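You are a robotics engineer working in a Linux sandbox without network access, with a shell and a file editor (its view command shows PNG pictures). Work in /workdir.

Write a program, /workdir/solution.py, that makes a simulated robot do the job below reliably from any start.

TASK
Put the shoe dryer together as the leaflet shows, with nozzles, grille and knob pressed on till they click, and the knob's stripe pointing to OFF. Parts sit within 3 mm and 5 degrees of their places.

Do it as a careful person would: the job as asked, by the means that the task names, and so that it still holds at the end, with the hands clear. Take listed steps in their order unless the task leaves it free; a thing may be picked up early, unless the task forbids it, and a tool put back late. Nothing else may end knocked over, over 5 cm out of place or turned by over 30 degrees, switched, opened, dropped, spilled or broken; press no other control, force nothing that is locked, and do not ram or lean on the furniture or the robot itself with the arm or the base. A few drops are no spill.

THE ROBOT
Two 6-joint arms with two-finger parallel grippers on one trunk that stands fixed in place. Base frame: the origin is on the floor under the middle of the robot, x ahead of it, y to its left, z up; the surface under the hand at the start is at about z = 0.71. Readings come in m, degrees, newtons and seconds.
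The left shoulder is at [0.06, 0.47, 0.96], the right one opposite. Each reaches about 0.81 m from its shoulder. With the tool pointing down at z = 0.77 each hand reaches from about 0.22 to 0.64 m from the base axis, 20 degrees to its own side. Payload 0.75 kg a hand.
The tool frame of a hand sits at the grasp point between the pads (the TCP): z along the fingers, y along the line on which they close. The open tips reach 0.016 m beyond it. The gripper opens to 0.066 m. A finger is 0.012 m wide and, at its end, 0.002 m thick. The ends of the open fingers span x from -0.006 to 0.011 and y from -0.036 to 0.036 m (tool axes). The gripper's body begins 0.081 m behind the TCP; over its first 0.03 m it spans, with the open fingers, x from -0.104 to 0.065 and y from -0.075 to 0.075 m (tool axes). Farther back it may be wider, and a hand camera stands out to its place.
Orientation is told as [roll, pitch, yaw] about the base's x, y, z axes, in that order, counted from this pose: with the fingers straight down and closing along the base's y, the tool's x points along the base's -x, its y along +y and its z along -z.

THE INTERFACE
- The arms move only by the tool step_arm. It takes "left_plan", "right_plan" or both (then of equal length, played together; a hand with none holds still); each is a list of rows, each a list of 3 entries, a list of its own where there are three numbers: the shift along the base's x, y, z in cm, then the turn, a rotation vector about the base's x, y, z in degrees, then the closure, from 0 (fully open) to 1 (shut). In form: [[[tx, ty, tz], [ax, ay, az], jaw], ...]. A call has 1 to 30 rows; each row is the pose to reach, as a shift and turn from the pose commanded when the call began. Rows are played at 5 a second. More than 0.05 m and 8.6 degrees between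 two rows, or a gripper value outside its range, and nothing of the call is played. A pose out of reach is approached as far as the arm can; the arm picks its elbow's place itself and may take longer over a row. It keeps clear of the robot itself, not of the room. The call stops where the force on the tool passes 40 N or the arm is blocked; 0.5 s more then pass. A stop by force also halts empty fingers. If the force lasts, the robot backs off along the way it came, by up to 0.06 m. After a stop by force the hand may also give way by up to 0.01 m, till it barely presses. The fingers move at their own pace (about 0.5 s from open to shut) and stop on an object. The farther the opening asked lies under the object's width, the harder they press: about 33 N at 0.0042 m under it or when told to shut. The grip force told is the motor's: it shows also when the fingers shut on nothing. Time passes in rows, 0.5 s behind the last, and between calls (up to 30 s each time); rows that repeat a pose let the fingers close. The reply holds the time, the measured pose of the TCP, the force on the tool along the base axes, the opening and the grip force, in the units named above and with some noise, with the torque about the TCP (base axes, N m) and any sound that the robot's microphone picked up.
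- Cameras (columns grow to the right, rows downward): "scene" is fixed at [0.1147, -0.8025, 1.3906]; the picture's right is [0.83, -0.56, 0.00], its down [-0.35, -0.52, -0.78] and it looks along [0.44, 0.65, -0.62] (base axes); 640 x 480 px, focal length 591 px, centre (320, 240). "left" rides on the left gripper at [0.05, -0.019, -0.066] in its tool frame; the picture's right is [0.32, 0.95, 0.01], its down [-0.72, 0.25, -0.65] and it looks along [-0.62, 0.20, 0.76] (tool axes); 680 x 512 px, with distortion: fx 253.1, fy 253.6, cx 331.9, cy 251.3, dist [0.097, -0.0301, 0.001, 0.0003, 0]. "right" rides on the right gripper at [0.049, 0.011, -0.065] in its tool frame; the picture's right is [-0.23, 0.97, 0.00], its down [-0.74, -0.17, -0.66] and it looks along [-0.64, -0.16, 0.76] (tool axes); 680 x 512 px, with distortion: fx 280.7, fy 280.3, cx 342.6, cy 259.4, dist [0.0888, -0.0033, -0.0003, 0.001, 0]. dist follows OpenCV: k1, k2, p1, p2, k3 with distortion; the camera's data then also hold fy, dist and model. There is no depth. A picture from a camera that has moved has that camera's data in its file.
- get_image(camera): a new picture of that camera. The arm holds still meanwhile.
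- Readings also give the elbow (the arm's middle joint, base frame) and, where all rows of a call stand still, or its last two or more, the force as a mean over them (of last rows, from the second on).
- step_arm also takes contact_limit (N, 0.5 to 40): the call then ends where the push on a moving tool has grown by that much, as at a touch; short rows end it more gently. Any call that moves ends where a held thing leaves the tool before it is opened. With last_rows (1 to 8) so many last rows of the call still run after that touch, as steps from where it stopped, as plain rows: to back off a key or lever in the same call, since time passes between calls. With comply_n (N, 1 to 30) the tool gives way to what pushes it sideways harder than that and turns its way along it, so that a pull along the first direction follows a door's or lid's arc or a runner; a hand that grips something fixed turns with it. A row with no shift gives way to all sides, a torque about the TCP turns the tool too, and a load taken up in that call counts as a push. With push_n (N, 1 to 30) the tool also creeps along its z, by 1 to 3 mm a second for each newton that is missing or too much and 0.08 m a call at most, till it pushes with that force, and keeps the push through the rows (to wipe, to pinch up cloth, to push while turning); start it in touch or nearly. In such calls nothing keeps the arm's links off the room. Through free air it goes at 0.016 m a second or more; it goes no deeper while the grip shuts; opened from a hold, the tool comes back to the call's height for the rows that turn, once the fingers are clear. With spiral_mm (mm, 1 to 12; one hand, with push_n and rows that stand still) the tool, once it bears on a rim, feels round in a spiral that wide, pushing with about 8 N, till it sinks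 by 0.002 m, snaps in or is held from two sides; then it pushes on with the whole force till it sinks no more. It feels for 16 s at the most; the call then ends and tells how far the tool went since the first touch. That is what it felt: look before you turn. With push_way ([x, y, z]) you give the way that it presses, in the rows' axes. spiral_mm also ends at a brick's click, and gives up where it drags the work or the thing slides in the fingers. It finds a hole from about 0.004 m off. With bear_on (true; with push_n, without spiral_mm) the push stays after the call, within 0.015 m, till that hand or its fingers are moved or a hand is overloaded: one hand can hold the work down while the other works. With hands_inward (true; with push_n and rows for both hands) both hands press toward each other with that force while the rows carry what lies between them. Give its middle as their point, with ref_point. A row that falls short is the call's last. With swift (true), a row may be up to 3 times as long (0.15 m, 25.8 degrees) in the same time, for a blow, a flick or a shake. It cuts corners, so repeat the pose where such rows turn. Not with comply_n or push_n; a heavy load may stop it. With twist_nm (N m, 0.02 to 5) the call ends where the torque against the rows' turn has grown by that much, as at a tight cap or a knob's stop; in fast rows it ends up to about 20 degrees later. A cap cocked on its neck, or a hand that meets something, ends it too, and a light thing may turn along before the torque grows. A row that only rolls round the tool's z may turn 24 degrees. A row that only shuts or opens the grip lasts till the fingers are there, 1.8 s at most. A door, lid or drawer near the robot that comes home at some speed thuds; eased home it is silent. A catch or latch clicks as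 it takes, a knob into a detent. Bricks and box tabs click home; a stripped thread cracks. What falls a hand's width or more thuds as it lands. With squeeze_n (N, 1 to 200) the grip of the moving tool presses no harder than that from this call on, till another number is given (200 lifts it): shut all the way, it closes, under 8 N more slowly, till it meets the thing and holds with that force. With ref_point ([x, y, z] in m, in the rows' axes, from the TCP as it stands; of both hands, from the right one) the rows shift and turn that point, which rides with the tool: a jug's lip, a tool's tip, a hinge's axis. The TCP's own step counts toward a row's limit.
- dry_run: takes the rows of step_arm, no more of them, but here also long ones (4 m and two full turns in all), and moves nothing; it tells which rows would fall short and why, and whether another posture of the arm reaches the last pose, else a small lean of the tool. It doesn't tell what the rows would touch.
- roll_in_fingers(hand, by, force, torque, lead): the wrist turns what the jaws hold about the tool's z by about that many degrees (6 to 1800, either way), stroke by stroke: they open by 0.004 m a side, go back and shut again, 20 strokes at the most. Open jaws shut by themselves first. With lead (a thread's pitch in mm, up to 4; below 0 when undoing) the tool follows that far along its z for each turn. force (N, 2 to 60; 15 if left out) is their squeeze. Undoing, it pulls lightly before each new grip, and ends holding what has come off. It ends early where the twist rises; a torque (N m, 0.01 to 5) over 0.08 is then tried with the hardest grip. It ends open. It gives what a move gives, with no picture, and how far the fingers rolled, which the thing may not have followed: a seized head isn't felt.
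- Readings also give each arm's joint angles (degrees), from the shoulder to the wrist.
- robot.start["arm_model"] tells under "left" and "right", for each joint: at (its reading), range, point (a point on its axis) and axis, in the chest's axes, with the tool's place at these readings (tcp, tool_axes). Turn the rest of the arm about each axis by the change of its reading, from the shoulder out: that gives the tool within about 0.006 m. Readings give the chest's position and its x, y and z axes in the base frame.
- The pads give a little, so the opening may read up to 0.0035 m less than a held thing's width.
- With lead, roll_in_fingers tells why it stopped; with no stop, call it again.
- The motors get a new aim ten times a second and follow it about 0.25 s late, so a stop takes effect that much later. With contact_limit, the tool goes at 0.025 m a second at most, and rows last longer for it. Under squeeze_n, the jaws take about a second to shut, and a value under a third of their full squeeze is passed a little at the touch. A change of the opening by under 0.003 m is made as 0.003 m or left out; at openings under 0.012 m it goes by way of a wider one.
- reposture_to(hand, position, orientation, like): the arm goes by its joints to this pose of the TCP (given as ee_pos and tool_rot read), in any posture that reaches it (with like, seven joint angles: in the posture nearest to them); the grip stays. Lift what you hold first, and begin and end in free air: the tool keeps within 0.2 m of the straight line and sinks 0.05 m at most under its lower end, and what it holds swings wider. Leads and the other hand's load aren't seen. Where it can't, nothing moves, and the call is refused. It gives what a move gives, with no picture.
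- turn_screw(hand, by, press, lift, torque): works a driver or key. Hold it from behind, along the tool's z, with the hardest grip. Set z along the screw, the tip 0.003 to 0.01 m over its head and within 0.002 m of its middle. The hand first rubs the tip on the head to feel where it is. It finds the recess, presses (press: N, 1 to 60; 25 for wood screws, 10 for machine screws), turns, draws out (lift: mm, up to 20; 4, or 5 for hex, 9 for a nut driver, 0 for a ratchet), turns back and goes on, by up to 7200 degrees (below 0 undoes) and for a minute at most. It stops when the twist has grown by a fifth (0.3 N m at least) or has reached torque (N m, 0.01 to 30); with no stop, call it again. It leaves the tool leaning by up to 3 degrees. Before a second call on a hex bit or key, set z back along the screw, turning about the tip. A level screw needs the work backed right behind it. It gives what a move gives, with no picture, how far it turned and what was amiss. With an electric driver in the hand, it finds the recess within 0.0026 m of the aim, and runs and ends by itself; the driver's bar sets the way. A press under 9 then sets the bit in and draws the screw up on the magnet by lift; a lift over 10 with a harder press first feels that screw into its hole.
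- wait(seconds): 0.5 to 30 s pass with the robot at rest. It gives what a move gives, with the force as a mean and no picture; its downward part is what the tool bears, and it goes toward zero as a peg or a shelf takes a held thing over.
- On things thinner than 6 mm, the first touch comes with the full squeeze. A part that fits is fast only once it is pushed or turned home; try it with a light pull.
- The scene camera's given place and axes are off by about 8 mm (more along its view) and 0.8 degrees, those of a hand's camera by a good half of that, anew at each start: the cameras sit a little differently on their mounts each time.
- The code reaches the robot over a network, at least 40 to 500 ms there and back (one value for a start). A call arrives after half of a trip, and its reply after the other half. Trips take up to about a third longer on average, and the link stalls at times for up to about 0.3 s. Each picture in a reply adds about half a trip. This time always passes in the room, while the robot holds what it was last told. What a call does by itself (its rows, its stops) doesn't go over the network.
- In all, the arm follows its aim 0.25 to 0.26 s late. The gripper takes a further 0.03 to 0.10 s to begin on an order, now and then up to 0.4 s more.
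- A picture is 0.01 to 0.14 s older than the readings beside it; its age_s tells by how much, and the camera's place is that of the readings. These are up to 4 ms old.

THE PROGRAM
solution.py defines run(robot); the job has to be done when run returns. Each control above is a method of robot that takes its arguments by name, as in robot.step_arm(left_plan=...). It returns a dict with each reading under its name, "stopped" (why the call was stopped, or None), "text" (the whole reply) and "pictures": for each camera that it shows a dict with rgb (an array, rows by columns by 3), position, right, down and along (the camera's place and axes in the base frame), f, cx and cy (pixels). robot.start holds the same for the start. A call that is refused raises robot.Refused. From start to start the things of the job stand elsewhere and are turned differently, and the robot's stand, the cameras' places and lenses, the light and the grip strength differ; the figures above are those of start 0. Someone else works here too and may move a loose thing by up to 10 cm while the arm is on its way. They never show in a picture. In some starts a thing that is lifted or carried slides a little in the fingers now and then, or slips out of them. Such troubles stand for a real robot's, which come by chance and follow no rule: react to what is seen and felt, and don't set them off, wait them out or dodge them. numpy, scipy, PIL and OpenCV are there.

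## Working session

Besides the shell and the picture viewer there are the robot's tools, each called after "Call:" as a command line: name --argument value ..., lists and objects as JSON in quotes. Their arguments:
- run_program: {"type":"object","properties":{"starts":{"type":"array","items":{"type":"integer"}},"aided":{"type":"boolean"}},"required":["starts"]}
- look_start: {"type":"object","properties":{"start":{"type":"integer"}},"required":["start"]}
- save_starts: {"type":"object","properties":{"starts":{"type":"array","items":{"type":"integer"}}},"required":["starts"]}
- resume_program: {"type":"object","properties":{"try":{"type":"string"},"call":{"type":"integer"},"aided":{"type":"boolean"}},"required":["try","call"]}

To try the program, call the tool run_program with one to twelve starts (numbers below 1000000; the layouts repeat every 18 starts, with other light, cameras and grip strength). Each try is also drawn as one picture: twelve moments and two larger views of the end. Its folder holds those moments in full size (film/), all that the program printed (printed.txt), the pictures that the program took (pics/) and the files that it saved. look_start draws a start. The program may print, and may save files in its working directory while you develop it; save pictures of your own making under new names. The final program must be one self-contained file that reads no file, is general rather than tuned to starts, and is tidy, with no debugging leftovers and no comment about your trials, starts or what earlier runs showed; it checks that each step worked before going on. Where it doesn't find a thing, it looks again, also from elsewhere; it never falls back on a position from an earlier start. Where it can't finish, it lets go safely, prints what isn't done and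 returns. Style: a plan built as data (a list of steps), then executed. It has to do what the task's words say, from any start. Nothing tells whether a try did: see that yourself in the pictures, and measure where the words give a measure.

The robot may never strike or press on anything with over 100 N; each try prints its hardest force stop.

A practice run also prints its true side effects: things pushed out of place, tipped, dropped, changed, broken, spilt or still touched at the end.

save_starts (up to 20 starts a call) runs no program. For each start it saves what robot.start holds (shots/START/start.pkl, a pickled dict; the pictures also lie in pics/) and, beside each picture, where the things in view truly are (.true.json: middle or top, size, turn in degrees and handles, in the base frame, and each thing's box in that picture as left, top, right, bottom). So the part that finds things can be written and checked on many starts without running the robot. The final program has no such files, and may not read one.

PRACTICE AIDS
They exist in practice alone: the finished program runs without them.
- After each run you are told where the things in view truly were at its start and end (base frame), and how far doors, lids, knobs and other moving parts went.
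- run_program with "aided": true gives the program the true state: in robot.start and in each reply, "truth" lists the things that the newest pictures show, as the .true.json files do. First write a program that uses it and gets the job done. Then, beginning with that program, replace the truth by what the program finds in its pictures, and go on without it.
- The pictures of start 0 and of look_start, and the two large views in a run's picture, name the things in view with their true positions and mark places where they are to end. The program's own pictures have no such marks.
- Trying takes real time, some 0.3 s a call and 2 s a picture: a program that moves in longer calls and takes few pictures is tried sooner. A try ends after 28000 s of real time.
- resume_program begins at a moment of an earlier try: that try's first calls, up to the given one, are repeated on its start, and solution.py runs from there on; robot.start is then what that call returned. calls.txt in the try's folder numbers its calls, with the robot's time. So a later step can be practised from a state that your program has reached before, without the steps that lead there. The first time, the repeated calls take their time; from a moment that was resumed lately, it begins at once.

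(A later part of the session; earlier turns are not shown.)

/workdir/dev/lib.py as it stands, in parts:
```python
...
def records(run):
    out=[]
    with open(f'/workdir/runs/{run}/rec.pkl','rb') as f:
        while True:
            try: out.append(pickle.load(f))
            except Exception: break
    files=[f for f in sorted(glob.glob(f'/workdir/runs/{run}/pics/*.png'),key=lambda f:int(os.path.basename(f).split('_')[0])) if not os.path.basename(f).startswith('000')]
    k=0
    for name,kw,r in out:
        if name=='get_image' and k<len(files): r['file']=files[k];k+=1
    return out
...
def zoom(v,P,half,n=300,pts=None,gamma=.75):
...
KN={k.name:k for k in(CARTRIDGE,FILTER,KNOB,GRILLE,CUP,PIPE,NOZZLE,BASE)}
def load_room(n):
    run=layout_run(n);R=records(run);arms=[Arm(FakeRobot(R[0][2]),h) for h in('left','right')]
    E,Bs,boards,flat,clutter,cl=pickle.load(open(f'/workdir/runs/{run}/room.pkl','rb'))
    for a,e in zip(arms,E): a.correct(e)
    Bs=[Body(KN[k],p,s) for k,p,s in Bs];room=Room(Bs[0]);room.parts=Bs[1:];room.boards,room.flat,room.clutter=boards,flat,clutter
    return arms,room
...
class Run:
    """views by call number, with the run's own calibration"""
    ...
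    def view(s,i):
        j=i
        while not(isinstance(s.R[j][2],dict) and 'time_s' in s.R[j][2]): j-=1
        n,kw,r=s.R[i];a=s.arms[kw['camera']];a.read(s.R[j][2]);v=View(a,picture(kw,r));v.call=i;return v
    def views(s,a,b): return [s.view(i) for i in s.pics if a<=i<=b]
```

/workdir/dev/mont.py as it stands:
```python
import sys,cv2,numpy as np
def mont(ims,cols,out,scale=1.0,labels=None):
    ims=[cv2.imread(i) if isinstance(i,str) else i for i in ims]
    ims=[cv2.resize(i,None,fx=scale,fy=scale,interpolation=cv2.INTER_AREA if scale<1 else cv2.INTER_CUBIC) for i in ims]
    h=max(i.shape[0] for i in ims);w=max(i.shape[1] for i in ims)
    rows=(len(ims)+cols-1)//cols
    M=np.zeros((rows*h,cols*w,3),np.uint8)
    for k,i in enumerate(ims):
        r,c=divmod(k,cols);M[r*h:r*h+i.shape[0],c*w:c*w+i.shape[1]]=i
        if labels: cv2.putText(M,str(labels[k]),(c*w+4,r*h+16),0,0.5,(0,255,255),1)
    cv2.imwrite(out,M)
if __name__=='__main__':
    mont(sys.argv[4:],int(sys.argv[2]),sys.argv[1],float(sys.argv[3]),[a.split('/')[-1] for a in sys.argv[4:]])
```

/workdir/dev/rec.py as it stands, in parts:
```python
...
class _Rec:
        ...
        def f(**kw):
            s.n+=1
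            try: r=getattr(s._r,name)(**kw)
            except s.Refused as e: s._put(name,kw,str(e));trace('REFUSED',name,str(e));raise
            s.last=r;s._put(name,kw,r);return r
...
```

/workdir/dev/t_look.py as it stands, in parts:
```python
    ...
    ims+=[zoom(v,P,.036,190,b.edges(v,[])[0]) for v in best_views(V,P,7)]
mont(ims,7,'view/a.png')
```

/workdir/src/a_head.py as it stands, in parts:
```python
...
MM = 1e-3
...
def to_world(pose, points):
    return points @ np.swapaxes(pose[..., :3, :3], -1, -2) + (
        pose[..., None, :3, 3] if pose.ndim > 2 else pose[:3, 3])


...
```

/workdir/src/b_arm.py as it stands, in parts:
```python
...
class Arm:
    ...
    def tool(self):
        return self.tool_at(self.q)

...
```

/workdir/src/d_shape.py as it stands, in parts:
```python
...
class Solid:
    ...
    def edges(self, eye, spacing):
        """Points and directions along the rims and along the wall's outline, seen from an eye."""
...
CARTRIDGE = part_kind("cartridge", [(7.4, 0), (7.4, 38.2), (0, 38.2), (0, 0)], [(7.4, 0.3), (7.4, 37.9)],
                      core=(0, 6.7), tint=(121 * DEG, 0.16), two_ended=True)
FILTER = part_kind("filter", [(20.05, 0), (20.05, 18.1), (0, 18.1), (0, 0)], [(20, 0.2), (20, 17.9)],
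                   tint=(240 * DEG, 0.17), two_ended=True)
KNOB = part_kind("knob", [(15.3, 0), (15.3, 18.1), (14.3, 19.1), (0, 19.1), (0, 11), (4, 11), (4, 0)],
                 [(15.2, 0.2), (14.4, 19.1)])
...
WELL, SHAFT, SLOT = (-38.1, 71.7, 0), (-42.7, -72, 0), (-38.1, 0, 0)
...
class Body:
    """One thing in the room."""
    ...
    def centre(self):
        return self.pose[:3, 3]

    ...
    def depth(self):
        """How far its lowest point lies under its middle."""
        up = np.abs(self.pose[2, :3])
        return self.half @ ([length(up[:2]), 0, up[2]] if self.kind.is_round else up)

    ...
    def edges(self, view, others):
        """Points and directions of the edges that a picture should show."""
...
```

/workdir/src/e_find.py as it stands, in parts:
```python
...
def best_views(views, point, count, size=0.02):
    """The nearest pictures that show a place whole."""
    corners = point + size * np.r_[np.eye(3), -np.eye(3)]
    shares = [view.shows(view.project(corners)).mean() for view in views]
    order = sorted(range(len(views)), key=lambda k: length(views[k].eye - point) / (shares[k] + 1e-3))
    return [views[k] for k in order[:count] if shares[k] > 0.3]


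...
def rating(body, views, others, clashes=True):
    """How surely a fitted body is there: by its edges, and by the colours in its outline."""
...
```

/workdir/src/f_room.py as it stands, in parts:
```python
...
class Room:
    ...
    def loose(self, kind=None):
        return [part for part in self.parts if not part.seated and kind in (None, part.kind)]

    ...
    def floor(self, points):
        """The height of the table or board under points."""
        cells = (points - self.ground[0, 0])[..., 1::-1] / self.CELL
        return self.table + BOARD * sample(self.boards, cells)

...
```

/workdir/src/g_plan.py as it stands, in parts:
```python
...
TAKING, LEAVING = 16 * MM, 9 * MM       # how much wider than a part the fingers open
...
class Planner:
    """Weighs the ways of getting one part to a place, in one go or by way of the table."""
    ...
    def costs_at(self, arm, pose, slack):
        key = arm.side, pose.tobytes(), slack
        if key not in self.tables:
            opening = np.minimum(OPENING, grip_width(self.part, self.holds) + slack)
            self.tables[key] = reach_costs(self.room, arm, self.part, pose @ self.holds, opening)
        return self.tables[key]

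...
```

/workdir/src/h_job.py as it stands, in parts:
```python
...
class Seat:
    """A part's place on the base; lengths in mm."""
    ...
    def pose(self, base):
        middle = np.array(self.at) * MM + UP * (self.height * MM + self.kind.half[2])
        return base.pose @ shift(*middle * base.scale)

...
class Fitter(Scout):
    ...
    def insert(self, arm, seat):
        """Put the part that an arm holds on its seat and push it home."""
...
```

Call:
run_program --starts '[18,20,21,22,24,28]' --aided true

```text
start 18: the program ran to its end; ended at 790 s after 322 calls; force stops 0; side effects: none; picture: runs/011_start18/film.png
truly, at the start (base frame, m): shoe dryer middle [0.504, -0.095, 0.751], turned -97.0 degrees; drip cup middle [0.449, 0.268, 0.726], turned -179.0 degrees; air pipe middle [0.61, 0.242, 0.775], turned 161.0 degrees; drip cup middle [0.53, 0.129, 0.726], turned -97.0 degrees; air pipe middle [0.608, 0.137, 0.775], turned -27.0 degrees; drip cup middle [0.386, -0.299, 0.726], turned 83.0 degrees; air pipe middle [0.529, -0.303, 0.775], turned 141.0 degrees; drip cup middle [0.421, -0.433, 0.726], turned -29.0 degrees; air pipe middle [0.5, -0.446, 0.775], turned -88.0 degrees; air filter middle [0.5, 0.382, 0.719], turned 154.0 degrees; scent cartridge middle [0.325, -0.299, 0.737], turned -166.0 degrees; air nozzle middle [0.366, 0.3, 0.728], turned 84.0 degrees; air nozzle middle [0.462, 0.137, 0.74], turned -97.0 degrees; air nozzle middle [0.37, -0.401, 0.736], turned -171.0 degrees; air nozzle middle [0.303, -0.389, 0.736], turned 25.0 degrees; filter grille middle [0.4, 0.145, 0.729], turned -97.0 degrees
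truly, at the end (base frame, m): shoe dryer middle [0.504, -0.095, 0.751], turned -97.0 degrees; drip cup middle [0.449, 0.268, 0.726], turned -179.0 degrees; air pipe middle [0.61, 0.242, 0.775], turned 161.0 degrees; drip cup middle [0.53, 0.129, 0.726], turned -97.0 degrees; air pipe middle [0.608, 0.137, 0.775], turned -27.0 degrees; drip cup middle [0.386, -0.299, 0.726], turned 83.0 degrees; air pipe middle [0.529, -0.303, 0.775], turned 141.0 degrees; drip cup middle [0.421, -0.433, 0.726], turned -29.0 degrees; air pipe middle [0.5, -0.446, 0.775], turned -88.0 degrees; air filter middle [0.475, -0.019, 0.774], turned 66.0 degrees; scent cartridge middle [0.466, -0.091, 0.784], turned 84.0 degrees; air nozzle middle [0.366, 0.3, 0.728], turned 84.0 degrees; air nozzle middle [0.462, 0.137, 0.74], turned -97.0 degrees; air nozzle middle [0.371, -0.405, 0.735], turned -79.0 degrees; air nozzle middle [0.304, -0.391, 0.736], turned -57.0 degrees; filter grille middle [0.4, 0.145, 0.729], turned -97.0 degrees
Setback: the knob is not where it was expected
Setback: the grille is not where it was expected
Setback: the grille is not where it was expected
Setback: the grille is not where it was expected
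Setback: the grille is not where it was expected
Setback: the grille is not where it was expected
Setback: the grille is not where it was expected
Setback: the grille is not where it was expected
Setback: the grille is not where it was expected
Setback: the grille is not where it was expected
Not done: grille over the filter; drip cups round the sockets; air pipes into the sockets; nozzles onto the pipes
cpu 110 s, calls 322

start 20: the program ran to its end; ended at 812 s after 357 calls; force stops 0; side effects: none; picture: runs/011_start20/film.png
truly, at the start (base frame, m): shoe dryer middle [0.515, -0.08, 0.753], turned -86.0 degrees; drip cup middle [0.468, 0.257, 0.729], turned -69.0 degrees; air pipe middle [0.567, 0.286, 0.776], turned 53.0 degrees; drip cup middle [0.499, 0.147, 0.729], turned -86.0 degrees; air pipe middle [0.582, 0.164, 0.776], turned 134.0 degrees; drip cup middle [0.463, -0.325, 0.729], turned -115.0 degrees; air pipe middle [0.608, -0.299, 0.776], turned -117.0 degrees; drip cup middle [0.337, -0.214, 0.721], turned -80.0 degrees; air pipe middle [0.638, -0.38, 0.776], turned 148.0 degrees; air filter middle [0.4, 0.218, 0.729], turned -166.0 degrees; scent cartridge middle [0.356, -0.37, 0.735], turned -164.0 degrees; air nozzle middle [0.405, 0.294, 0.738], turned -171.0 degrees; air nozzle middle [0.428, 0.142, 0.743], turned -86.0 degrees; air nozzle middle [0.479, -0.225, 0.73], turned -7.0 degrees; air nozzle middle [0.454, -0.419, 0.738], turned 0.0 degrees; filter grille middle [0.362, 0.137, 0.731], turned -86.0 degrees
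truly, at the end (base frame, m): shoe dryer middle [0.515, -0.08, 0.753], turned -86.0 degrees; drip cup middle [0.468, 0.257, 0.729], turned -69.0 degrees; air pipe middle [0.567, 0.286, 0.776], turned 53.0 degrees; drip cup middle [0.499, 0.147, 0.729], turned -86.0 degrees; air pipe middle [0.582, 0.164, 0.776], turned 134.0 degrees; drip cup middle [0.463, -0.325, 0.729], turned -115.0 degrees; air pipe middle [0.608, -0.299, 0.776], turned -117.0 degrees; drip cup middle [0.337, -0.214, 0.721], turned -80.0 degrees; air pipe middle [0.638, -0.38, 0.776], turned 148.0 degrees; air filter middle [0.474, -0.014, 0.776], turned -121.0 degrees; scent cartridge middle [0.478, -0.083, 0.785], turned 94.0 degrees; air nozzle middle [0.405, 0.294, 0.738], turned -168.0 degrees; air nozzle middle [0.428, 0.142, 0.743], turned -86.0 degrees; air nozzle middle [0.479, -0.225, 0.73], turned -7.0 degrees; air nozzle middle [0.454, -0.419, 0.738], turned 0.0 degrees; filter grille middle [0.362, 0.137, 0.731], turned -86.0 degrees
Setback: the grille is not where it was expected
Setback: the grille is not where it was expected
Setback: the grille is not where it was expected
Setback: the grille is not where it was expected
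Setback: the grille is not where it was expected
Setback: the grille is not where it was expected
Setback: the grille is not where it was expected
Setback: the grille is not where it was expected
Setback: the grille is not where it was expected
Not done: grille over the filter; drip cups round the sockets; air pipes into the sockets; nozzles onto the pipes
cpu 95 s, calls 357

start 21: the program ran to its end; ended at 476 s after 172 calls; force stops 0; side effects: none; picture: runs/011_start21/film.png
truly, at the start (base frame, m): shoe dryer middle [0.478, -0.035, 0.745], turned -89.0 degrees; drip cup middle [0.426, 0.271, 0.719], turned 23.0 degrees; air pipe middle [0.573, 0.303, 0.769], turned 153.0 degrees; drip cup middle [0.475, 0.188, 0.719], turned -89.0 degrees; air pipe middle [0.554, 0.2, 0.769], turned -129.0 degrees; drip cup middle [0.298, -0.208, 0.716], turned -164.0 degrees; air pipe middle [0.581, -0.265, 0.769], turned 89.0 degrees; drip cup middle [0.507, -0.345, 0.719], turned 64.0 degrees; air pipe middle [0.58, -0.376, 0.769], turned 164.0 degrees; air filter middle [0.332, 0.263, 0.719], turned -153.0 degrees; scent cartridge middle [0.277, -0.348, 0.71], turned 135.0 degrees; air nozzle middle [0.304, 0.334, 0.729], turned -153.0 degrees; air nozzle middle [0.401, 0.187, 0.734], turned -89.0 degrees; air nozzle middle [0.331, -0.293, 0.729], turned -5.0 degrees; air nozzle middle [0.408, -0.348, 0.729], turned -8.0 degrees; filter grille middle [0.334, 0.186, 0.721], turned -89.0 degrees
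truly, at the end (base frame, m): shoe dryer middle [0.478, -0.035, 0.745], turned -89.0 degrees; drip cup middle [0.426, 0.271, 0.719], turned 23.0 degrees; air pipe middle [0.573, 0.303, 0.769], turned 153.0 degrees; drip cup middle [0.475, 0.188, 0.719], turned -89.0 degrees; air pipe middle [0.554, 0.2, 0.769], turned -129.0 degrees; drip cup middle [0.298, -0.208, 0.716], turned -164.0 degrees; air pipe middle [0.581, -0.265, 0.769], turned 89.0 degrees; drip cup middle [0.507, -0.345, 0.719], turned 64.0 degrees; air pipe middle [0.58, -0.376, 0.769], turned 164.0 degrees; air filter middle [0.332, 0.263, 0.719], turned -153.0 degrees; scent cartridge middle [0.277, -0.348, 0.71], turned 135.0 degrees; air nozzle middle [0.304, 0.334, 0.729], turned -153.0 degrees; air nozzle middle [0.401, 0.187, 0.734], turned -89.0 degrees; air nozzle middle [0.331, -0.293, 0.729], turned -5.0 degrees; air nozzle middle [0.408, -0.348, 0.729], turned -8.0 degrees; filter grille middle [0.334, 0.186, 0.721], turned -89.0 degrees
Setback: no cartridge within reach was found
Setback: no cartridge within reach was found
Setback: no cartridge within reach was found
Setback: no cartridge within reach was found
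Setback: no cartridge within reach was found
Setback: no cartridge within reach was found
Setback: no cartridge within reach was found
Setback: no cartridge within reach was found
Setback: no cartridge within reach was found
Not done: scent cartridge into its slot; air filter into its well; knob onto its shaft, stripe to OFF; grille over the filter; drip cups round the sockets; air pipes into the sockets; nozzles onto the pipes
cpu 123 s, calls 172

start 22: the program ran to its end; ended at 828 s after 399 calls; force stops 2, the hardest at 42 N; side effects: none; picture: runs/011_start22/film.png
truly, at the start (base frame, m): shoe dryer middle [0.556, -0.096, 0.75], turned -84.0 degrees; drip cup middle [0.432, 0.281, 0.725], turned 179.0 degrees; air pipe middle [0.599, 0.275, 0.775], turned -97.0 degrees; drip cup middle [0.531, 0.125, 0.725], turned -84.0 degrees; air pipe middle [0.627, 0.14, 0.775], turned -151.0 degrees; drip cup middle [0.604, -0.329, 0.725], turned 8.0 degrees; air pipe middle [0.662, -0.321, 0.775], turned 32.0 degrees; drip cup middle [0.435, -0.265, 0.725], turned -121.0 degrees; air pipe middle [0.652, -0.435, 0.775], turned 86.0 degrees; air filter middle [0.419, 0.193, 0.725], turned -130.0 degrees; scent cartridge middle [0.443, -0.35, 0.735], turned 51.0 degrees; air nozzle middle [0.317, 0.315, 0.726], turned -171.0 degrees; air nozzle middle [0.563, 0.335, 0.726], turned 87.0 degrees; air nozzle middle [0.597, -0.424, 0.734], turned -50.0 degrees; air nozzle middle [0.529, -0.434, 0.739], turned 8.0 degrees; filter grille middle [0.396, 0.11, 0.727], turned -84.0 degrees
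truly, at the end (base frame, m): shoe dryer middle [0.555, -0.132, 0.754], turned -83.0 degrees; drip cup middle [0.432, 0.281, 0.725], turned 179.0 degrees; air pipe middle [0.599, 0.275, 0.775], turned -97.0 degrees; drip cup middle [0.531, 0.125, 0.725], turned -84.0 degrees; air pipe middle [0.627, 0.14, 0.775], turned -151.0 degrees; drip cup middle [0.604, -0.329, 0.725], turned 8.0 degrees; air pipe middle [0.662, -0.321, 0.775], turned 32.0 degrees; drip cup middle [0.435, -0.265, 0.724], turned -121.0 degrees; air pipe middle [0.652, -0.435, 0.775], turned 86.0 degrees; air filter middle [0.419, 0.193, 0.725], turned -130.0 degrees; air nozzle middle [0.317, 0.315, 0.726], turned -171.0 degrees; air nozzle middle [0.563, 0.335, 0.726], turned 87.0 degrees; air nozzle middle [0.595, -0.426, 0.734], turned -140.0 degrees; air nozzle middle [0.529, -0.434, 0.739], turned 8.0 degrees; filter grille middle [0.396, 0.11, 0.727], turned -84.0 degrees; timer knob middle [0.593, -0.272, 0.725], turned -126.0 degrees
Setback: the pictures of the base don't agree
Setback: the cartridge does not find its seat
Setback while clearing the hands: stopped in row 6 (right hand): the force on the tool passed its limit at 40 N (the readings are from after the stop); the commanded pose is now the measured one
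Setback: the cartridge does not find its seat
Setback: stopped in row 3 (right hand): the force on the tool passed its limit at 42 N (the readings are from after the stop); the commanded pose is now the measured one
Setback: stopped in row 6 (right hand): the arm was blocked; the commanded pose is now the measured one
Setback while clearing the hands: stopped in row 10 (right hand): the arm was blocked; the commanded pose is now the measured one
Setback while clearing the hands: stopped in row 10 (right hand): the arm was blocked; the commanded pose is now the measured one
Setback while clearing the hands: stopped in row 5 (right hand): the arm was blocked; the commanded pose is now the measured one
Setback: the cartridge is not where it was expected
ROBOT)
         ~~~~^^^^^^^^
  File "solution.py", line 1721, in run
    attempt(fitter, robot, fitter.advance, free)
    ~~~~~~~^^^^^^^^^^^^^^^^^^^^^^^^^^^^^^^^^^^^^
  File "solution.py", line 1706, in attempt
    fitter.free_hands()
    ~~~~~~~~~~~~~~~~~^^
  File "solution.py", line 1678, in free_hands
    self.set_down(arm, Planner(self.room, self.arms, arm.load).nearest_rest(arm))
    ~~~~~~~~~~~~~^^^^^^^^^^^^^^^^^^^^^^^^^^^^^^^^^^^^^^^^^^^^^^^^^^^^^^^^^^^^^^^^
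  File "solution.py", line 1558, in set_down
    self.confirm(part, self.look_round(arm, part.centre, 0.17, 2), RESTING)
    ~~~~~~~~~~~~^^^^^^^^^^^^^^^^^^^^^^^^^^^^^^^^^^^^^^^^^^^^^^^^^^^^^^^^^^^
  File "solution.py", line 1492, in confirm
    self.lose(part)
    ~~~~~~~~~^^^^^^
  File "solution.py", line 1483, in lose
    self.room.parts.remove(part)
    ~~~~~~~~~~~~~~~~~~~~~~^^^^^^
ValueError: list.remove(x): x not in list

cpu 112 s, calls 399

start 24: the program ran to its end; ended at 463 s after 171 calls; force stops 0; side effects: none; picture: runs/011_start24/film.png
truly, at the start (base frame, m): shoe dryer middle [0.459, -0.177, 0.75], turned -96.0 degrees; drip cup middle [0.478, 0.211, 0.724], turned -82.0 degrees; air pipe middle [0.555, 0.14, 0.774], turned 73.0 degrees; drip cup middle [0.48, 0.048, 0.724], turned -96.0 degrees; air pipe middle [0.558, 0.022, 0.774], turned -149.0 degrees; drip cup middle [0.271, -0.287, 0.716], turned -19.0 degrees; air pipe middle [0.508, -0.394, 0.774], turned -174.0 degrees; drip cup middle [0.46, -0.493, 0.724], turned -62.0 degrees; air pipe middle [0.525, -0.504, 0.774], turned 90.0 degrees; air filter middle [0.309, 0.197, 0.72], turned -56.0 degrees; scent cartridge middle [0.238, -0.413, 0.722], turned 7.0 degrees; air nozzle middle [0.344, 0.314, 0.726], turned -165.0 degrees; air nozzle middle [0.411, 0.055, 0.739], turned -96.0 degrees; air nozzle middle [0.392, -0.456, 0.734], turned -176.0 degrees; air nozzle middle [0.306, -0.459, 0.734], turned 157.0 degrees; filter grille middle [0.347, 0.061, 0.726], turned -96.0 degrees
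truly, at the end (base frame, m): shoe dryer middle [0.459, -0.177, 0.75], turned -96.0 degrees; drip cup middle [0.478, 0.211, 0.724], turned -82.0 degrees; air pipe middle [0.555, 0.14, 0.774], turned 73.0 degrees; drip cup middle [0.48, 0.048, 0.724], turned -96.0 degrees; air pipe middle [0.558, 0.022, 0.774], turned -149.0 degrees; drip cup middle [0.271, -0.287, 0.716], turned -19.0 degrees; air pipe middle [0.508, -0.394, 0.774], turned -174.0 degrees; drip cup middle [0.46, -0.493, 0.724], turned -62.0 degrees; air pipe middle [0.525, -0.504, 0.774], turned 90.0 degrees; air filter middle [0.309, 0.197, 0.72], turned -56.0 degrees; scent cartridge middle [0.238, -0.413, 0.722], turned 7.0 degrees; air nozzle middle [0.344, 0.314, 0.726], turned -165.0 degrees; air nozzle middle [0.411, 0.055, 0.739], turned -96.0 degrees; air nozzle middle [0.392, -0.456, 0.734], turned -176.0 degrees; air nozzle middle [0.306, -0.459, 0.734], turned 157.0 degrees; filter grille middle [0.347, 0.061, 0.726], turned -96.0 degrees
Setback: no cartridge within reach was found
Setback: no cartridge within reach was found
Setback: no cartridge within reach was found
Setback: no cartridge within reach was found
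Setback: no cartridge within reach was found
Setback: no cartridge within reach was found
Setback: no cartridge within reach was found
Setback: no cartridge within reach was found
Setback: no cartridge within reach was found
Not done: scent cartridge into its slot; air filter into its well; knob onto its shaft, stripe to OFF; grille over the filter; drip cups round the sockets; air pipes into the sockets; nozzles onto the pipes
cpu 111 s, calls 171

start 28: the program ran to its end; ended at 2209 s after 901 calls; force stops 0; side effects: none; picture: runs/011_start28/film.png
truly, at the start (base frame, m): shoe dryer middle [0.435, -0.114, 0.748], turned -93.0 degrees; drip cup middle [0.35, 0.264, 0.723], turned 159.0 degrees; air pipe middle [0.522, 0.195, 0.772], turned -140.0 degrees; drip cup middle [0.447, 0.11, 0.723], turned -93.0 degrees; air pipe middle [0.527, 0.124, 0.772], turned 134.0 degrees; drip cup middle [0.371, -0.382, 0.723], turned 41.0 degrees; air pipe middle [0.559, -0.323, 0.772], turned -45.0 degrees; drip cup middle [0.446, -0.45, 0.723], turned 77.0 degrees; air pipe middle [0.53, -0.428, 0.772], turned 11.0 degrees; air filter middle [0.481, 0.247, 0.723], turned 19.0 degrees; scent cartridge middle [0.39, -0.267, 0.733], turned 126.0 degrees; air nozzle middle [0.424, 0.319, 0.724], turned -180.0 degrees; air nozzle middle [0.568, 0.093, 0.732], turned -104.0 degrees; air nozzle middle [0.226, -0.265, 0.724], turned 29.0 degrees; air nozzle middle [0.228, -0.437, 0.724], turned 91.0 degrees; filter grille middle [0.304, 0.117, 0.725], turned -93.0 degrees
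truly, at the end (base frame, m): shoe dryer middle [0.434, -0.114, 0.748], turned -93.0 degrees; drip cup middle [0.35, 0.264, 0.723], turned 159.0 degrees; air pipe middle [0.522, 0.195, 0.772], turned -140.0 degrees; drip cup middle [0.447, 0.11, 0.723], turned -93.0 degrees; air pipe middle [0.527, 0.124, 0.772], turned 134.0 degrees; drip cup middle [0.371, -0.382, 0.723], turned 41.0 degrees; air pipe middle [0.559, -0.323, 0.772], turned -45.0 degrees; drip cup middle [0.446, -0.45, 0.723], turned 77.0 degrees; air pipe middle [0.53, -0.428, 0.772], turned 11.0 degrees; air filter middle [0.399, -0.039, 0.771], turned 67.0 degrees; scent cartridge middle [0.395, -0.112, 0.782], turned -93.0 degrees; air nozzle middle [0.424, 0.319, 0.724], turned -180.0 degrees; air nozzle middle [0.565, 0.094, 0.732], turned 166.0 degrees; air nozzle middle [0.226, -0.265, 0.724], turned 29.0 degrees; air nozzle middle [0.228, -0.437, 0.724], turned 91.0 degrees; filter grille middle [0.304, 0.117, 0.725], turned -93.0 degrees
Setback: the filter does not sit right
Setback: the fingers did not close on the filter
Setback: no filter within reach was found
Setback: no filter within reach was found
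Setback: no filter within reach was found
Setback: no filter within reach was found
Setback: no filter within reach was found
Setback: no filter within reach was found
Setback: no filter within reach was found
Not done: air filter into its well; knob onto its shaft, stripe to OFF; grille over the filter; drip cups round the sockets; air pipes into the sockets; nozzles onto the pipes
cpu 384 s, calls 901
```

```bash
cd /workdir && grep -v -E "settle|found" runs/011_start22/log.txt | cut -c1-140 | head -32; echo; grep -v -E "settle|found|route" runs/011_start20/log.txt | cut -c1-130 | head -64
```

```text
75 base 0.29 0.48 [ 0.55 -0.09  0.76] 1.03
75 SETBACK the pictures of the base don't agree
146 base 0.28 0.60 [ 0.64 -0.09  0.76] 1.03
146 ==== cartridge right lean 35.00 cost 1.19 seat
148 seen [ 0.30 -0.40 -0.01] 0.69 0.55 0.55 66
150 seen [ 0.03 -0.24  0.03] 0.40 0.59 0.59 80
152 seen [-0.39  0.45  0.02] 0.41 0.62 0.62 103
153 closed 28.40 29.05
155 inhand [-2.17 -0.00 17.22] 0.56 0.61 [ 0.76  0.00 -1.24] 0.14 28.40
157 dryer 0.16 0.70 240
159 inhand [-2.02 -0.00 17.20] 0.74 0.77 [ 0.64  0.00 -1.05] 0.06 28.40
163 dip [ 1.11  1.13 -0.81]
164 push 3 [ 0.97  1.29 13.02] [-5.3, -4.9, 9.1] 
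165 push 6 [ 0.95  1.17 12.73] [0.6, 1.7, 15.2] 
167 inhand [ 2.35 -0.07 12.53] 0.51 0.60 [ 3.04 -0.07 -5.00] 0.19 28.40
170 dip [2.20 1.15 5.89]
171 push 3 [ 2.35  1.14 19.90] [-1.7, -2.8, 8.7] 
172 push 6 [ 2.20  1.11 19.80] [-0.6, -1.6, 13.1] 
174 inhand [ 1.12 -0.05 12.21] 0.64 0.69 [-2.07 -0.02  3.37] 0.10 28.40
176 dip [2.99 1.58 5.69]
177 push 3 [ 3.04  1.48 19.60] [0.3, -0.7, 9.6] 
178 push 6 [ 2.50  1.04 19.56] [3.2, 2.3, 10.0] 
180 inhand [ 0.91 -0.05 12.45] 0.59 0.62 [-2.03  0.00  3.32] 0.14 28.40
183 dip [4.39 1.85 5.14]
184 push 3 [ 3.10  0.58 19.11] [-2.3, -3.8, 8.1] 
185 push 6 [ 3.07  0.54 19.02] [5.8, 5.2, 11.9] 
187 inhand [-1.02 -0.05 15.46] 0.59 0.72 [-1.76 -0.00  2.81] 0.19 28.40
189 dip [-0.54 -0.80  1.29]
190 push 3 [ 0.27  0.66 15.00] [-7.8, -5.9, 10.1] 
191 push 6 [-0.29  0.95 14.50] [-4.4, -1.2, 10.9] 
193 inhand [-1.16 -0.05 15.46] 0.63 0.67 [-0.44 -0.00  0.72] 0.11 28.40
195 dip [4.46 0.06 1.71]

73 base 0.19 0.71 [ 0.52 -0.08  0.77] 0.97
73 ==== cartridge right lean 20.00 cost 0.23 seat
75 seen [-0.23  0.06 -0.06] 0.93 0.59 0.59 51
77 seen [-0.39 -0.20 -0.01] 0.50 0.58 0.58 76
80 seen [ 0.20  0.27 -0.00] 0.17 0.58 0.58 100
81 closed 13.70 14.39
83 inhand [ 0.32  0.12 18.78] 0.58 0.60 [-0.46  0.03  0.72] 0.12 13.70
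85 dryer 0.23 0.74 258
87 inhand [ 0.20  0.14 18.78] 0.44 0.44 [-1.18 -0.22  1.68] 1.86 13.70
90 dip [-0.51 -0.25 -4.34]
91 push 4 [-0.01  0.46  7.37] [3.3, 1.0, 9.1] 
92 push 9 [ 0.22 -0.00  5.13] [-2.3, -1.7, 12.2] 
93 push 14 [-0.23 -0.56 -0.34] [1.1, -0.2, 21.6] 
94 push 18 [-0.23 -0.66 -0.34] [3.5, 0.8, 24.5] 
95 push 3 [-0.37 -0.41 -0.52] [-1.5, -2.3, 10.6] 
96 push 22 [-0.30 -0.72 -0.42] [-1.2, -1.3, 28.2] 
97 push 0 [-0.78 -0.28 -0.77] [-7.2, -5.0, -3.3] 
103 seen [-0.06  0.70  0.46] 0.68 0.56 0.56 97
103 RESULT cartridge [ 0.84 -0.31  1.02]
103 ==== filter left lean 25.00 cost 0.56 seat
106 seen [-0.05  0.14 -0.10] 0.49 0.51 0.51 88
108 seen [-0.05 -0.36 -0.01] 0.58 0.46 0.46 107
110 seen [-0.00 -0.36  0.06] 0.28 0.47 0.47 133
111 closed 37.20 39.00
113 inhand [ 4.63  0.06 17.95] 0.41 0.45 [-1.02  0.15  1.86] 0.71 37.20
115 dryer 0.50 0.70 205
117 inhand [ 5.70  0.15 17.15] 0.51 0.60 [ 0.19 -0.01 -1.11] 3.19 37.20
119 dip [-0.07  1.20 -7.57]
120 push 4 [0.31 0.59 1.19] [-5.2, 5.4, 7.9] 
121 push 0 [-0.50  0.66  1.75] [-4.7, 5.9, -0.2] 
128 seen [ 0.65 -0.90 -1.69] 0.67 0.65 0.65 132
128 RESULT filter [0.29 0.06 0.50]
128 ==== knob right lean 5.00 cost 0.04 seat
132 seen [ 0.28 -0.02 -0.03] 0.59 0.56 0.56 72
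134 seen [-0.03 -0.32 -0.07] 0.33 0.52 0.52 88
136 seen [-0.52  0.40 -0.09] 0.23 0.48 0.48 116
137 closed 28.10 29.76
139 inhand [ 3.83 -0.09 13.90] 0.41 0.41 [-1.00 -0.16  1.64] 0.83 28.10
141 dryer 0.39 0.69 164
143 inhand [ 3.84 -0.09 14.04] 0.69 0.70 [-0.69 -0.14  1.10] 0.55 28.10
145 dip [ 0.42  1.60 -1.57]
146 push 3 [0.58 1.83 7.97] [0.0, 2.5, 13.7] 
147 push 6 [0.68 2.09 7.70] [4.8, 5.6, 17.4] 
149 inhand [ 3.77 -0.22 14.17] 0.50 0.67 [-0.35 -0.11  0.01] 10.90 28.10
153 dip [ 0.66  0.44 -2.36]
154 push 3 [0.75 0.44 7.37] [-3.5, -1.6, 13.6] 
155 push 6 [0.78 0.63 7.07] [2.8, 2.4, 17.3] 
157 inhand [ 3.41 -0.21 13.96] 0.63 0.69 [-0.04  0.01  0.11] 1.13 28.10
159 dip [ 0.88  0.56 -2.48]
160 push 3 [0.82 0.56 7.20] [-2.6, -2.1, 11.4] 
161 push 6 [0.72 0.51 7.18] [-2.3, -2.5, 11.9] 
163 inhand [ 3.62 -0.21 14.09] 0.67 0.69 [ 0.12  0.03 -0.14] 0.41 28.10
165 dip [ 2.19  2.44 -1.98]
166 push 3 [1.19 1.44 7.75] [-5.9, -3.9, 12.4] 
167 push 6 [1.20 1.40 7.73] [-3.7, -2.1, 14.3] 
169 inhand [ 3.31 -0.23 13.76] 0.61 0.69 [-0.00  0.05 -0.02] 2.50 28.10
174 dip [ 0.87 -0.61 -1.91]
175 push 3 [1.98 0.49 7.82] [1.1, 0.0, 13.9] 
176 push 6 [1.98 0.43 7.93] [-0.7, -0.6, 16.9] 
178 inhand [ 3.47 -0.24 13.83] 0.71 0.72 [ 0.17  0.04 -0.26] 0.27 28.10
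181 dip [ 1.86  0.55 -2.00]
182 push 3 [1.02 1.67 7.75] [3.9, 4.1, 14.9] 
183 push 6 [1.02 1.67 7.75] [-2.5, -2.2, 17.5] 
185 inhand [ 3.31 -0.23 13.70] 0.71 0.70 [ 0.18  0.05 -0.27] 0.27 28.10
```

```bash
cd /workdir && grep -v -E "settle|found|route|push [36] " runs/011_start20/log.txt | awk '$1>185'| cut -c1-130 | head -20; echo; for s in 18 28; do grep -v -E "settle|route|push [036] |inhand|closed" runs/011_start$s/log.txt | awk '$1>90'| cut -c1-130 | head -36; echo; done
cat > /tmp/v.py <<'E'
import sys;sys.path.insert(0,'dev')
from lib import *
R=records('011_start22')
print([(i,t['centre']) for i,(n,kw,r) in enumerate(R) if n=='get_image' and i<150 for t in r['truth'] if t['name']=='shoe dryer'][::6])
r=Run('011_start22');ims=[]
for v in r.views(130,146)[-6::2]: ims.append(zoom(v,r.base.centre-[.04,0,0],.16,400,r.base.edges(v,[])[0]))
r=Run('011_start20');Pk=to_world(r.base.pose,np.array(SHAFT)*MM*r.base.scale+[0,0,.006])
ims+=[zoom(v,Pk,.014,400,r.base.edges(v,[])[0],1.5) for v in best_views(r.views(60,160),Pk,6,.006)]
mont(ims,3,'view/a.png')
E
python /tmp/v.py
```

```text
187 dip [ 0.05  1.63 -2.04]
190 push 4 [-0.48  0.57  0.15] [-3.5, -1.2, 7.1] 
191 push 9 [-0.37  0.51 -0.03] [-1.1, -0.4, 12.5] 
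192 push 14 [-0.27  0.51 -0.03] [-1.3, -1.2, 17.3] 
193 push 18 [-0.24  0.43 -0.81] [-0.3, -1.0, 19.0] snap
194 push 0 [-0.47  0.81 -1.25] [1.9, 1.5, -5.1] snap
200 seen [-0.48 -0.82  1.36] 0.88 0.70 0.70 129
200 RESULT knob [0.92 0.11 1.07]
200 ==== grille left lean 25.00 cost 0.39 seat
203 seen [-0.15  0.13  0.30] 0.36 0.72 0.72 276
205 seen [ 0.20 -0.04  0.16] 0.35 0.66 0.66 333
207 seen [ 0.01 -0.11  0.00] 0.15 0.60 0.05 382
207 SETBACK the grille is not where it was expected
219 ==== grille left lean 25.00 cost 0.39 seat
221 seen [-0.04  0.00  0.11] 0.21 0.72 0.72 275
223 seen [ 0.07 -0.05  0.09] 0.09 0.66 0.66 331
225 seen [0.46 0.06 0.07] 0.11 0.63 0.18 387
225 SETBACK the grille is not where it was expected
237 ==== grille left lean 25.00 cost 0.39 seat
239 seen [-0.04 -0.09  0.29] 0.27 0.71 0.71 276

91 push 9 [-0.25 -0.35  3.22] [-3.2, -2.8, 12.0] 
92 push 14 [-0.14 -0.71 -0.56] [3.4, 3.3, 17.4] 
93 push 18 [-0.10 -0.68 -0.49] [-2.8, -2.0, 19.5] 
95 push 22 [ 0.06 -0.68 -0.58] [-2.7, -3.2, 25.6] 
103 seen [-0.14  0.14  0.58] 2.07 0.54 0.54 88
103 RESULT cartridge [ 0.51 -0.36  1.92]
103 ==== filter left lean 25.00 cost 0.72 seat
106 seen [ 0.71  1.04 -0.01] 1.59 0.65 0.65 86
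108 seen [0.01 0.08 0.11] 0.24 0.61 0.61 105
110 seen [0.16 0.39 0.10] 0.27 0.54 0.54 127
115 dryer 0.46 0.69 199
120 dip [ 0.40 -0.10 -6.22]
121 push 4 [ 0.71 -0.07  0.44] [0.4, 1.2, 6.2] 
128 seen [-1.54  0.87  0.89] 3.67 0.57 0.57 109
128 RESULT filter [1.25 1.11 3.66]
128 ==== knob right lean 0.00 cost 0.04 seat
131 seen [-0.36  0.16 -0.10] 1.01 0.41 0.41 73
133 seen [-0.48 -0.56 -0.05] 0.41 0.11 0.08 89
133 SETBACK the knob is not where it was expected
145 found knob ([0.347, -0.126, 0.72], 0, 0.57)
145 ==== knob right lean 0.00 cost 0.03 seat
148 seen [ 0.04 -0.03 -0.01] 0.77 0.47 0.47 73
150 seen [ 0.45 -0.07 -0.00] 0.36 0.44 0.44 89
153 seen [-0.43 -0.08 -0.06] 0.30 0.39 0.39 113
158 dryer 0.62 0.53 165
162 dip [ 1.39  1.42 -0.82]
169 dip [ 0.68  0.16 -1.81]
171 push 4 [-0.10 -0.04  0.75] [-2.1, -1.3, 6.6] 
172 push 9 [-0.10 -0.04  0.65] [-2.1, -1.0, 14.5] 
173 push 14 [ 0.05 -0.05  0.05] [0.6, -0.5, 16.7] snap
180 seen [-0.38 -0.65  0.32] 1.73 0.63 0.63 118
180 RESULT knob [0.70 0.07 1.70]
180 ==== grille left lean 30.00 cost 0.53 seat
183 seen [0.56 0.39 0.34] 0.31 0.74 0.74 266
185 seen [ 0.02 -0.23  0.08] 0.22 0.70 0.19 320
185 SETBACK the grille is not where it was expected

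91 push 14 [-0.12  0.26  4.19] [-3.8, -2.2, 17.9] 
92 push 18 [-0.49 -0.38  1.68] [-0.3, -0.4, 21.0] 
94 push 22 [-0.54 -0.69 -0.34] [-1.9, -2.2, 23.0] 
101 seen [ 0.47 -0.23 -0.02] 1.26 0.49 0.49 95
101 RESULT cartridge [ 0.66 -0.66  1.33]
101 ==== filter left lean 15.00 cost 0.32 seat
104 seen [-0.24 -0.12 -0.19] 0.39 0.53 0.53 85
106 seen [-0.07 -0.01 -0.11] 0.50 0.52 0.52 104
108 seen [ 0.03 -0.37  0.03] 0.31 0.52 0.52 131
113 dryer 0.44 0.73 177
117 dip [-0.22  0.29 -7.96]
118 push 4 [-0.20  0.03 -0.65] [1.9, -2.6, 8.9] 
125 seen [ 0.75  0.47 -0.81] 8.51 0.40 0.40 114
125 RESULT filter [ 0.96 -0.68  8.38]
125 SETBACK the filter does not sit right
127 ==== filter right lean 10.00 cost 0.29 seat
130 seen [-1.57 -1.29  0.08] 1.20 0.48 0.48 63
132 seen [ 0.23 -0.05  0.12] 0.86 0.41 0.41 78
134 seen [-0.21 -0.36 -0.01] 0.53 0.30 0.30 95
135 SETBACK the fingers did not close on the filter
148 found filter
157 dryer 1.47 0.54 873
207 dryer 0.44 0.52 1131
244 found pipe ([0.565, -0.322, 0.772], 0, 0.67) ([0.532, 0.126, 0.771], 0, 0.66) ([0.537, -0.426, 0.771], 0, 0.64) ([0.526, 0.197
244 found nozzle ([0.235, -0.437, 0.722], 90, 0.71) ([0.232, -0.265, 0.722], 90, 0.7) ([0.428, 0.32, 0.722], 90, 0.65) ([0.57, 0.0
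244 found filter
244 found grille ([0.309, 0.118, 0.723], 0, 0.8)
244 found drip cup ([0.354, 0.265, 0.72], 0, 0.71) ([0.378, -0.381, 0.721], 0, 0.67) ([0.452, 0.111, 0.72], 1, 0.64) ([0.453, -0.4
244 found knob ([0.229, -0.371, 0.713], 2, 0.66)
244 SETBACK no filter within reach was found
257 found filter
266 dryer 0.23 0.54 880
316 dryer 0.37 0.52 1129
353 found pipe ([0.531, 0.126, 0.771], 0, 0.66) ([0.565, -0.322, 0.772], 0, 0.66) ([0.537, -0.427, 0.772], 0, 0.6) ([0.526, 0.197,
353 found nozzle ([0.235, -0.437, 0.722], 90, 0.74) ([0.232, -0.265, 0.722], 90, 0.7) ([0.428, 0.32, 0.722], 90, 0.65) ([0.57, 0.0
353 found filter

[(6, [0.556, -0.096, 0.75]), (18, [0.556, -0.096, 0.75]), (30, [0.556, -0.096, 0.75]), (43, [0.556, -0.096, 0.75]), (55, [0.556, -0.096, 0.75]), (72, [0.639, -0.092, 0.75]), (88, [0.639, -0.092, 0.75]), (100, [0.639, -0.092, 0.75]), (113, [0.639, -0.092, 0.75]), (125, [0.639, -0.092, 0.75]), (139, [0.639, -0.092, 0.75])]
```

View /workdir/view/a.png

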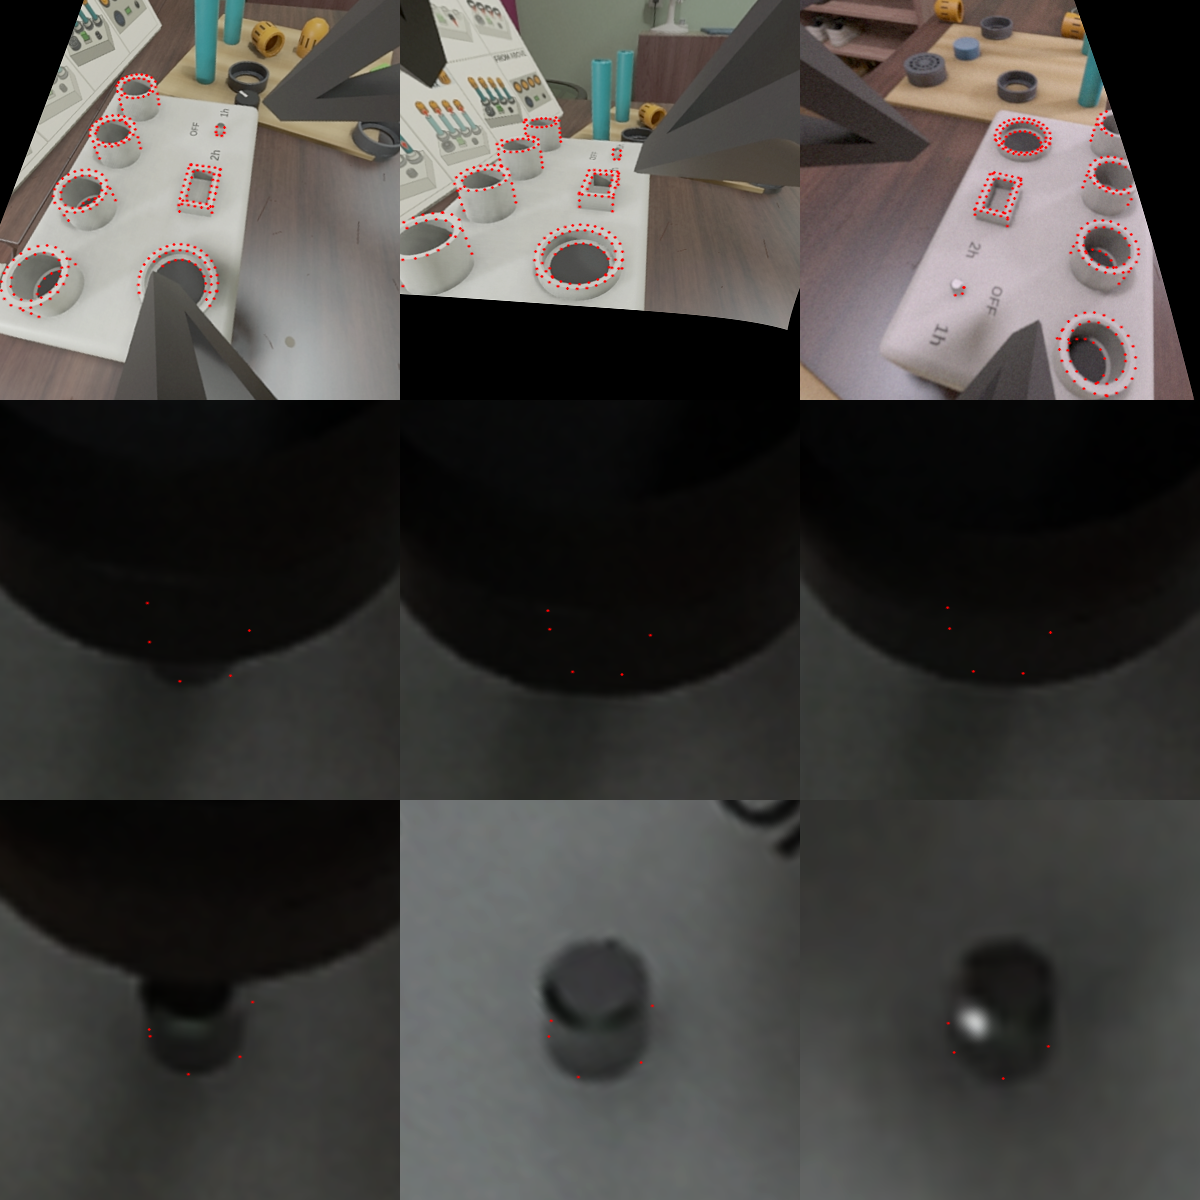

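```bash
cd /workdir
cat > /tmp/v.py <<'E'
import sys;sys.path.insert(0,'dev')
from lib import *
ims=[]
for run,a,b in(('011_start28',120,125),('011_start18',122,128)):
    r=Run(run);f=Body(FILTER,Seat(FILTER,WELL,0,10).pose(r.base),r.base.scale)
    ims+=[zoom(v,f.centre,.032,300,f.edges(v,[r.base])[0]) for v in r.views(a,b)]
k=[b for b in r.bodies if b.kind is KNOB][0]
ims+=[zoom(v,k.centre,.032,300) for v in r.views(130,133)]
r=Run('011_start22');K=[k for k in r.K if k[1]=='inhand']
for n,_,(name,held,sc) in K[1:3]:
    v=r.view(n);b=Body(KN[name],v.tool@held,sc);ims.append(zoom(v,b.centre,.03,300,b.edges(v,[])[0]))
mont(ims,4,'view/a.png')
for n,K,at in((3,CARTRIDGE,SLOT),(6,CARTRIDGE,SLOT),(12,KNOB,SHAFT)):
    arms,room=load_room(n);p=room.loose(K)[0];pl=Planner(room,arms,p);print(n,p.pose[:3].ravel(),room.floor(p.centre)-room.table,p.centre[2]-p.depth()-room.table)
    t=pl.costs_at(arms[1],p.pose,TAKING).min(0).reshape(-1,45);u=pl.costs_at(arms[1],Seat(K,at,0,0).pose(room.base),LEAVING).min(0).reshape(-1,45)
    for a,b in zip(t,u): print(''.join('.' if x>9 else str(int(x)) for x in a),''.join('.' if x>9 else str(int(x)) for x in b))
E
python /tmp/v.py
```

```text
3 [-0.01 -0.70  0.71  0.27 -0.00  0.71  0.70 -0.35 -1.00  0.00 -0.01  0.71] 0.0 -0.001647870925949868
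............................................. ...........100000000000000000000003..........
............................................. ..........0000000000000000000000000..........
............................................. ...........10000000000000000000001...........
2111.....................................4... ..........0000000000000000000000000..........
6 [-0.13  0.01  0.99  0.25  0.99  0.02  0.13 -0.41 -0.02  1.00 -0.01  0.72] 0.0 -0.0008550781985661171
001.................................20003.... ...........100000000000000000000003..........
............................................. ..........1000000000000000000000001..........
0003...............................200003.... ...........10000000000000000000001...........
............................................. ..........1000000000000000000000001..........
12 [ 0.95  0.31  0.02  0.35  0.31 -0.95 -0.09 -0.31 -0.01  0.10 -1.00  0.73] 0.008000000000000007 0.004258409640029881
............................................. .........200000000000020000000000001124......
```

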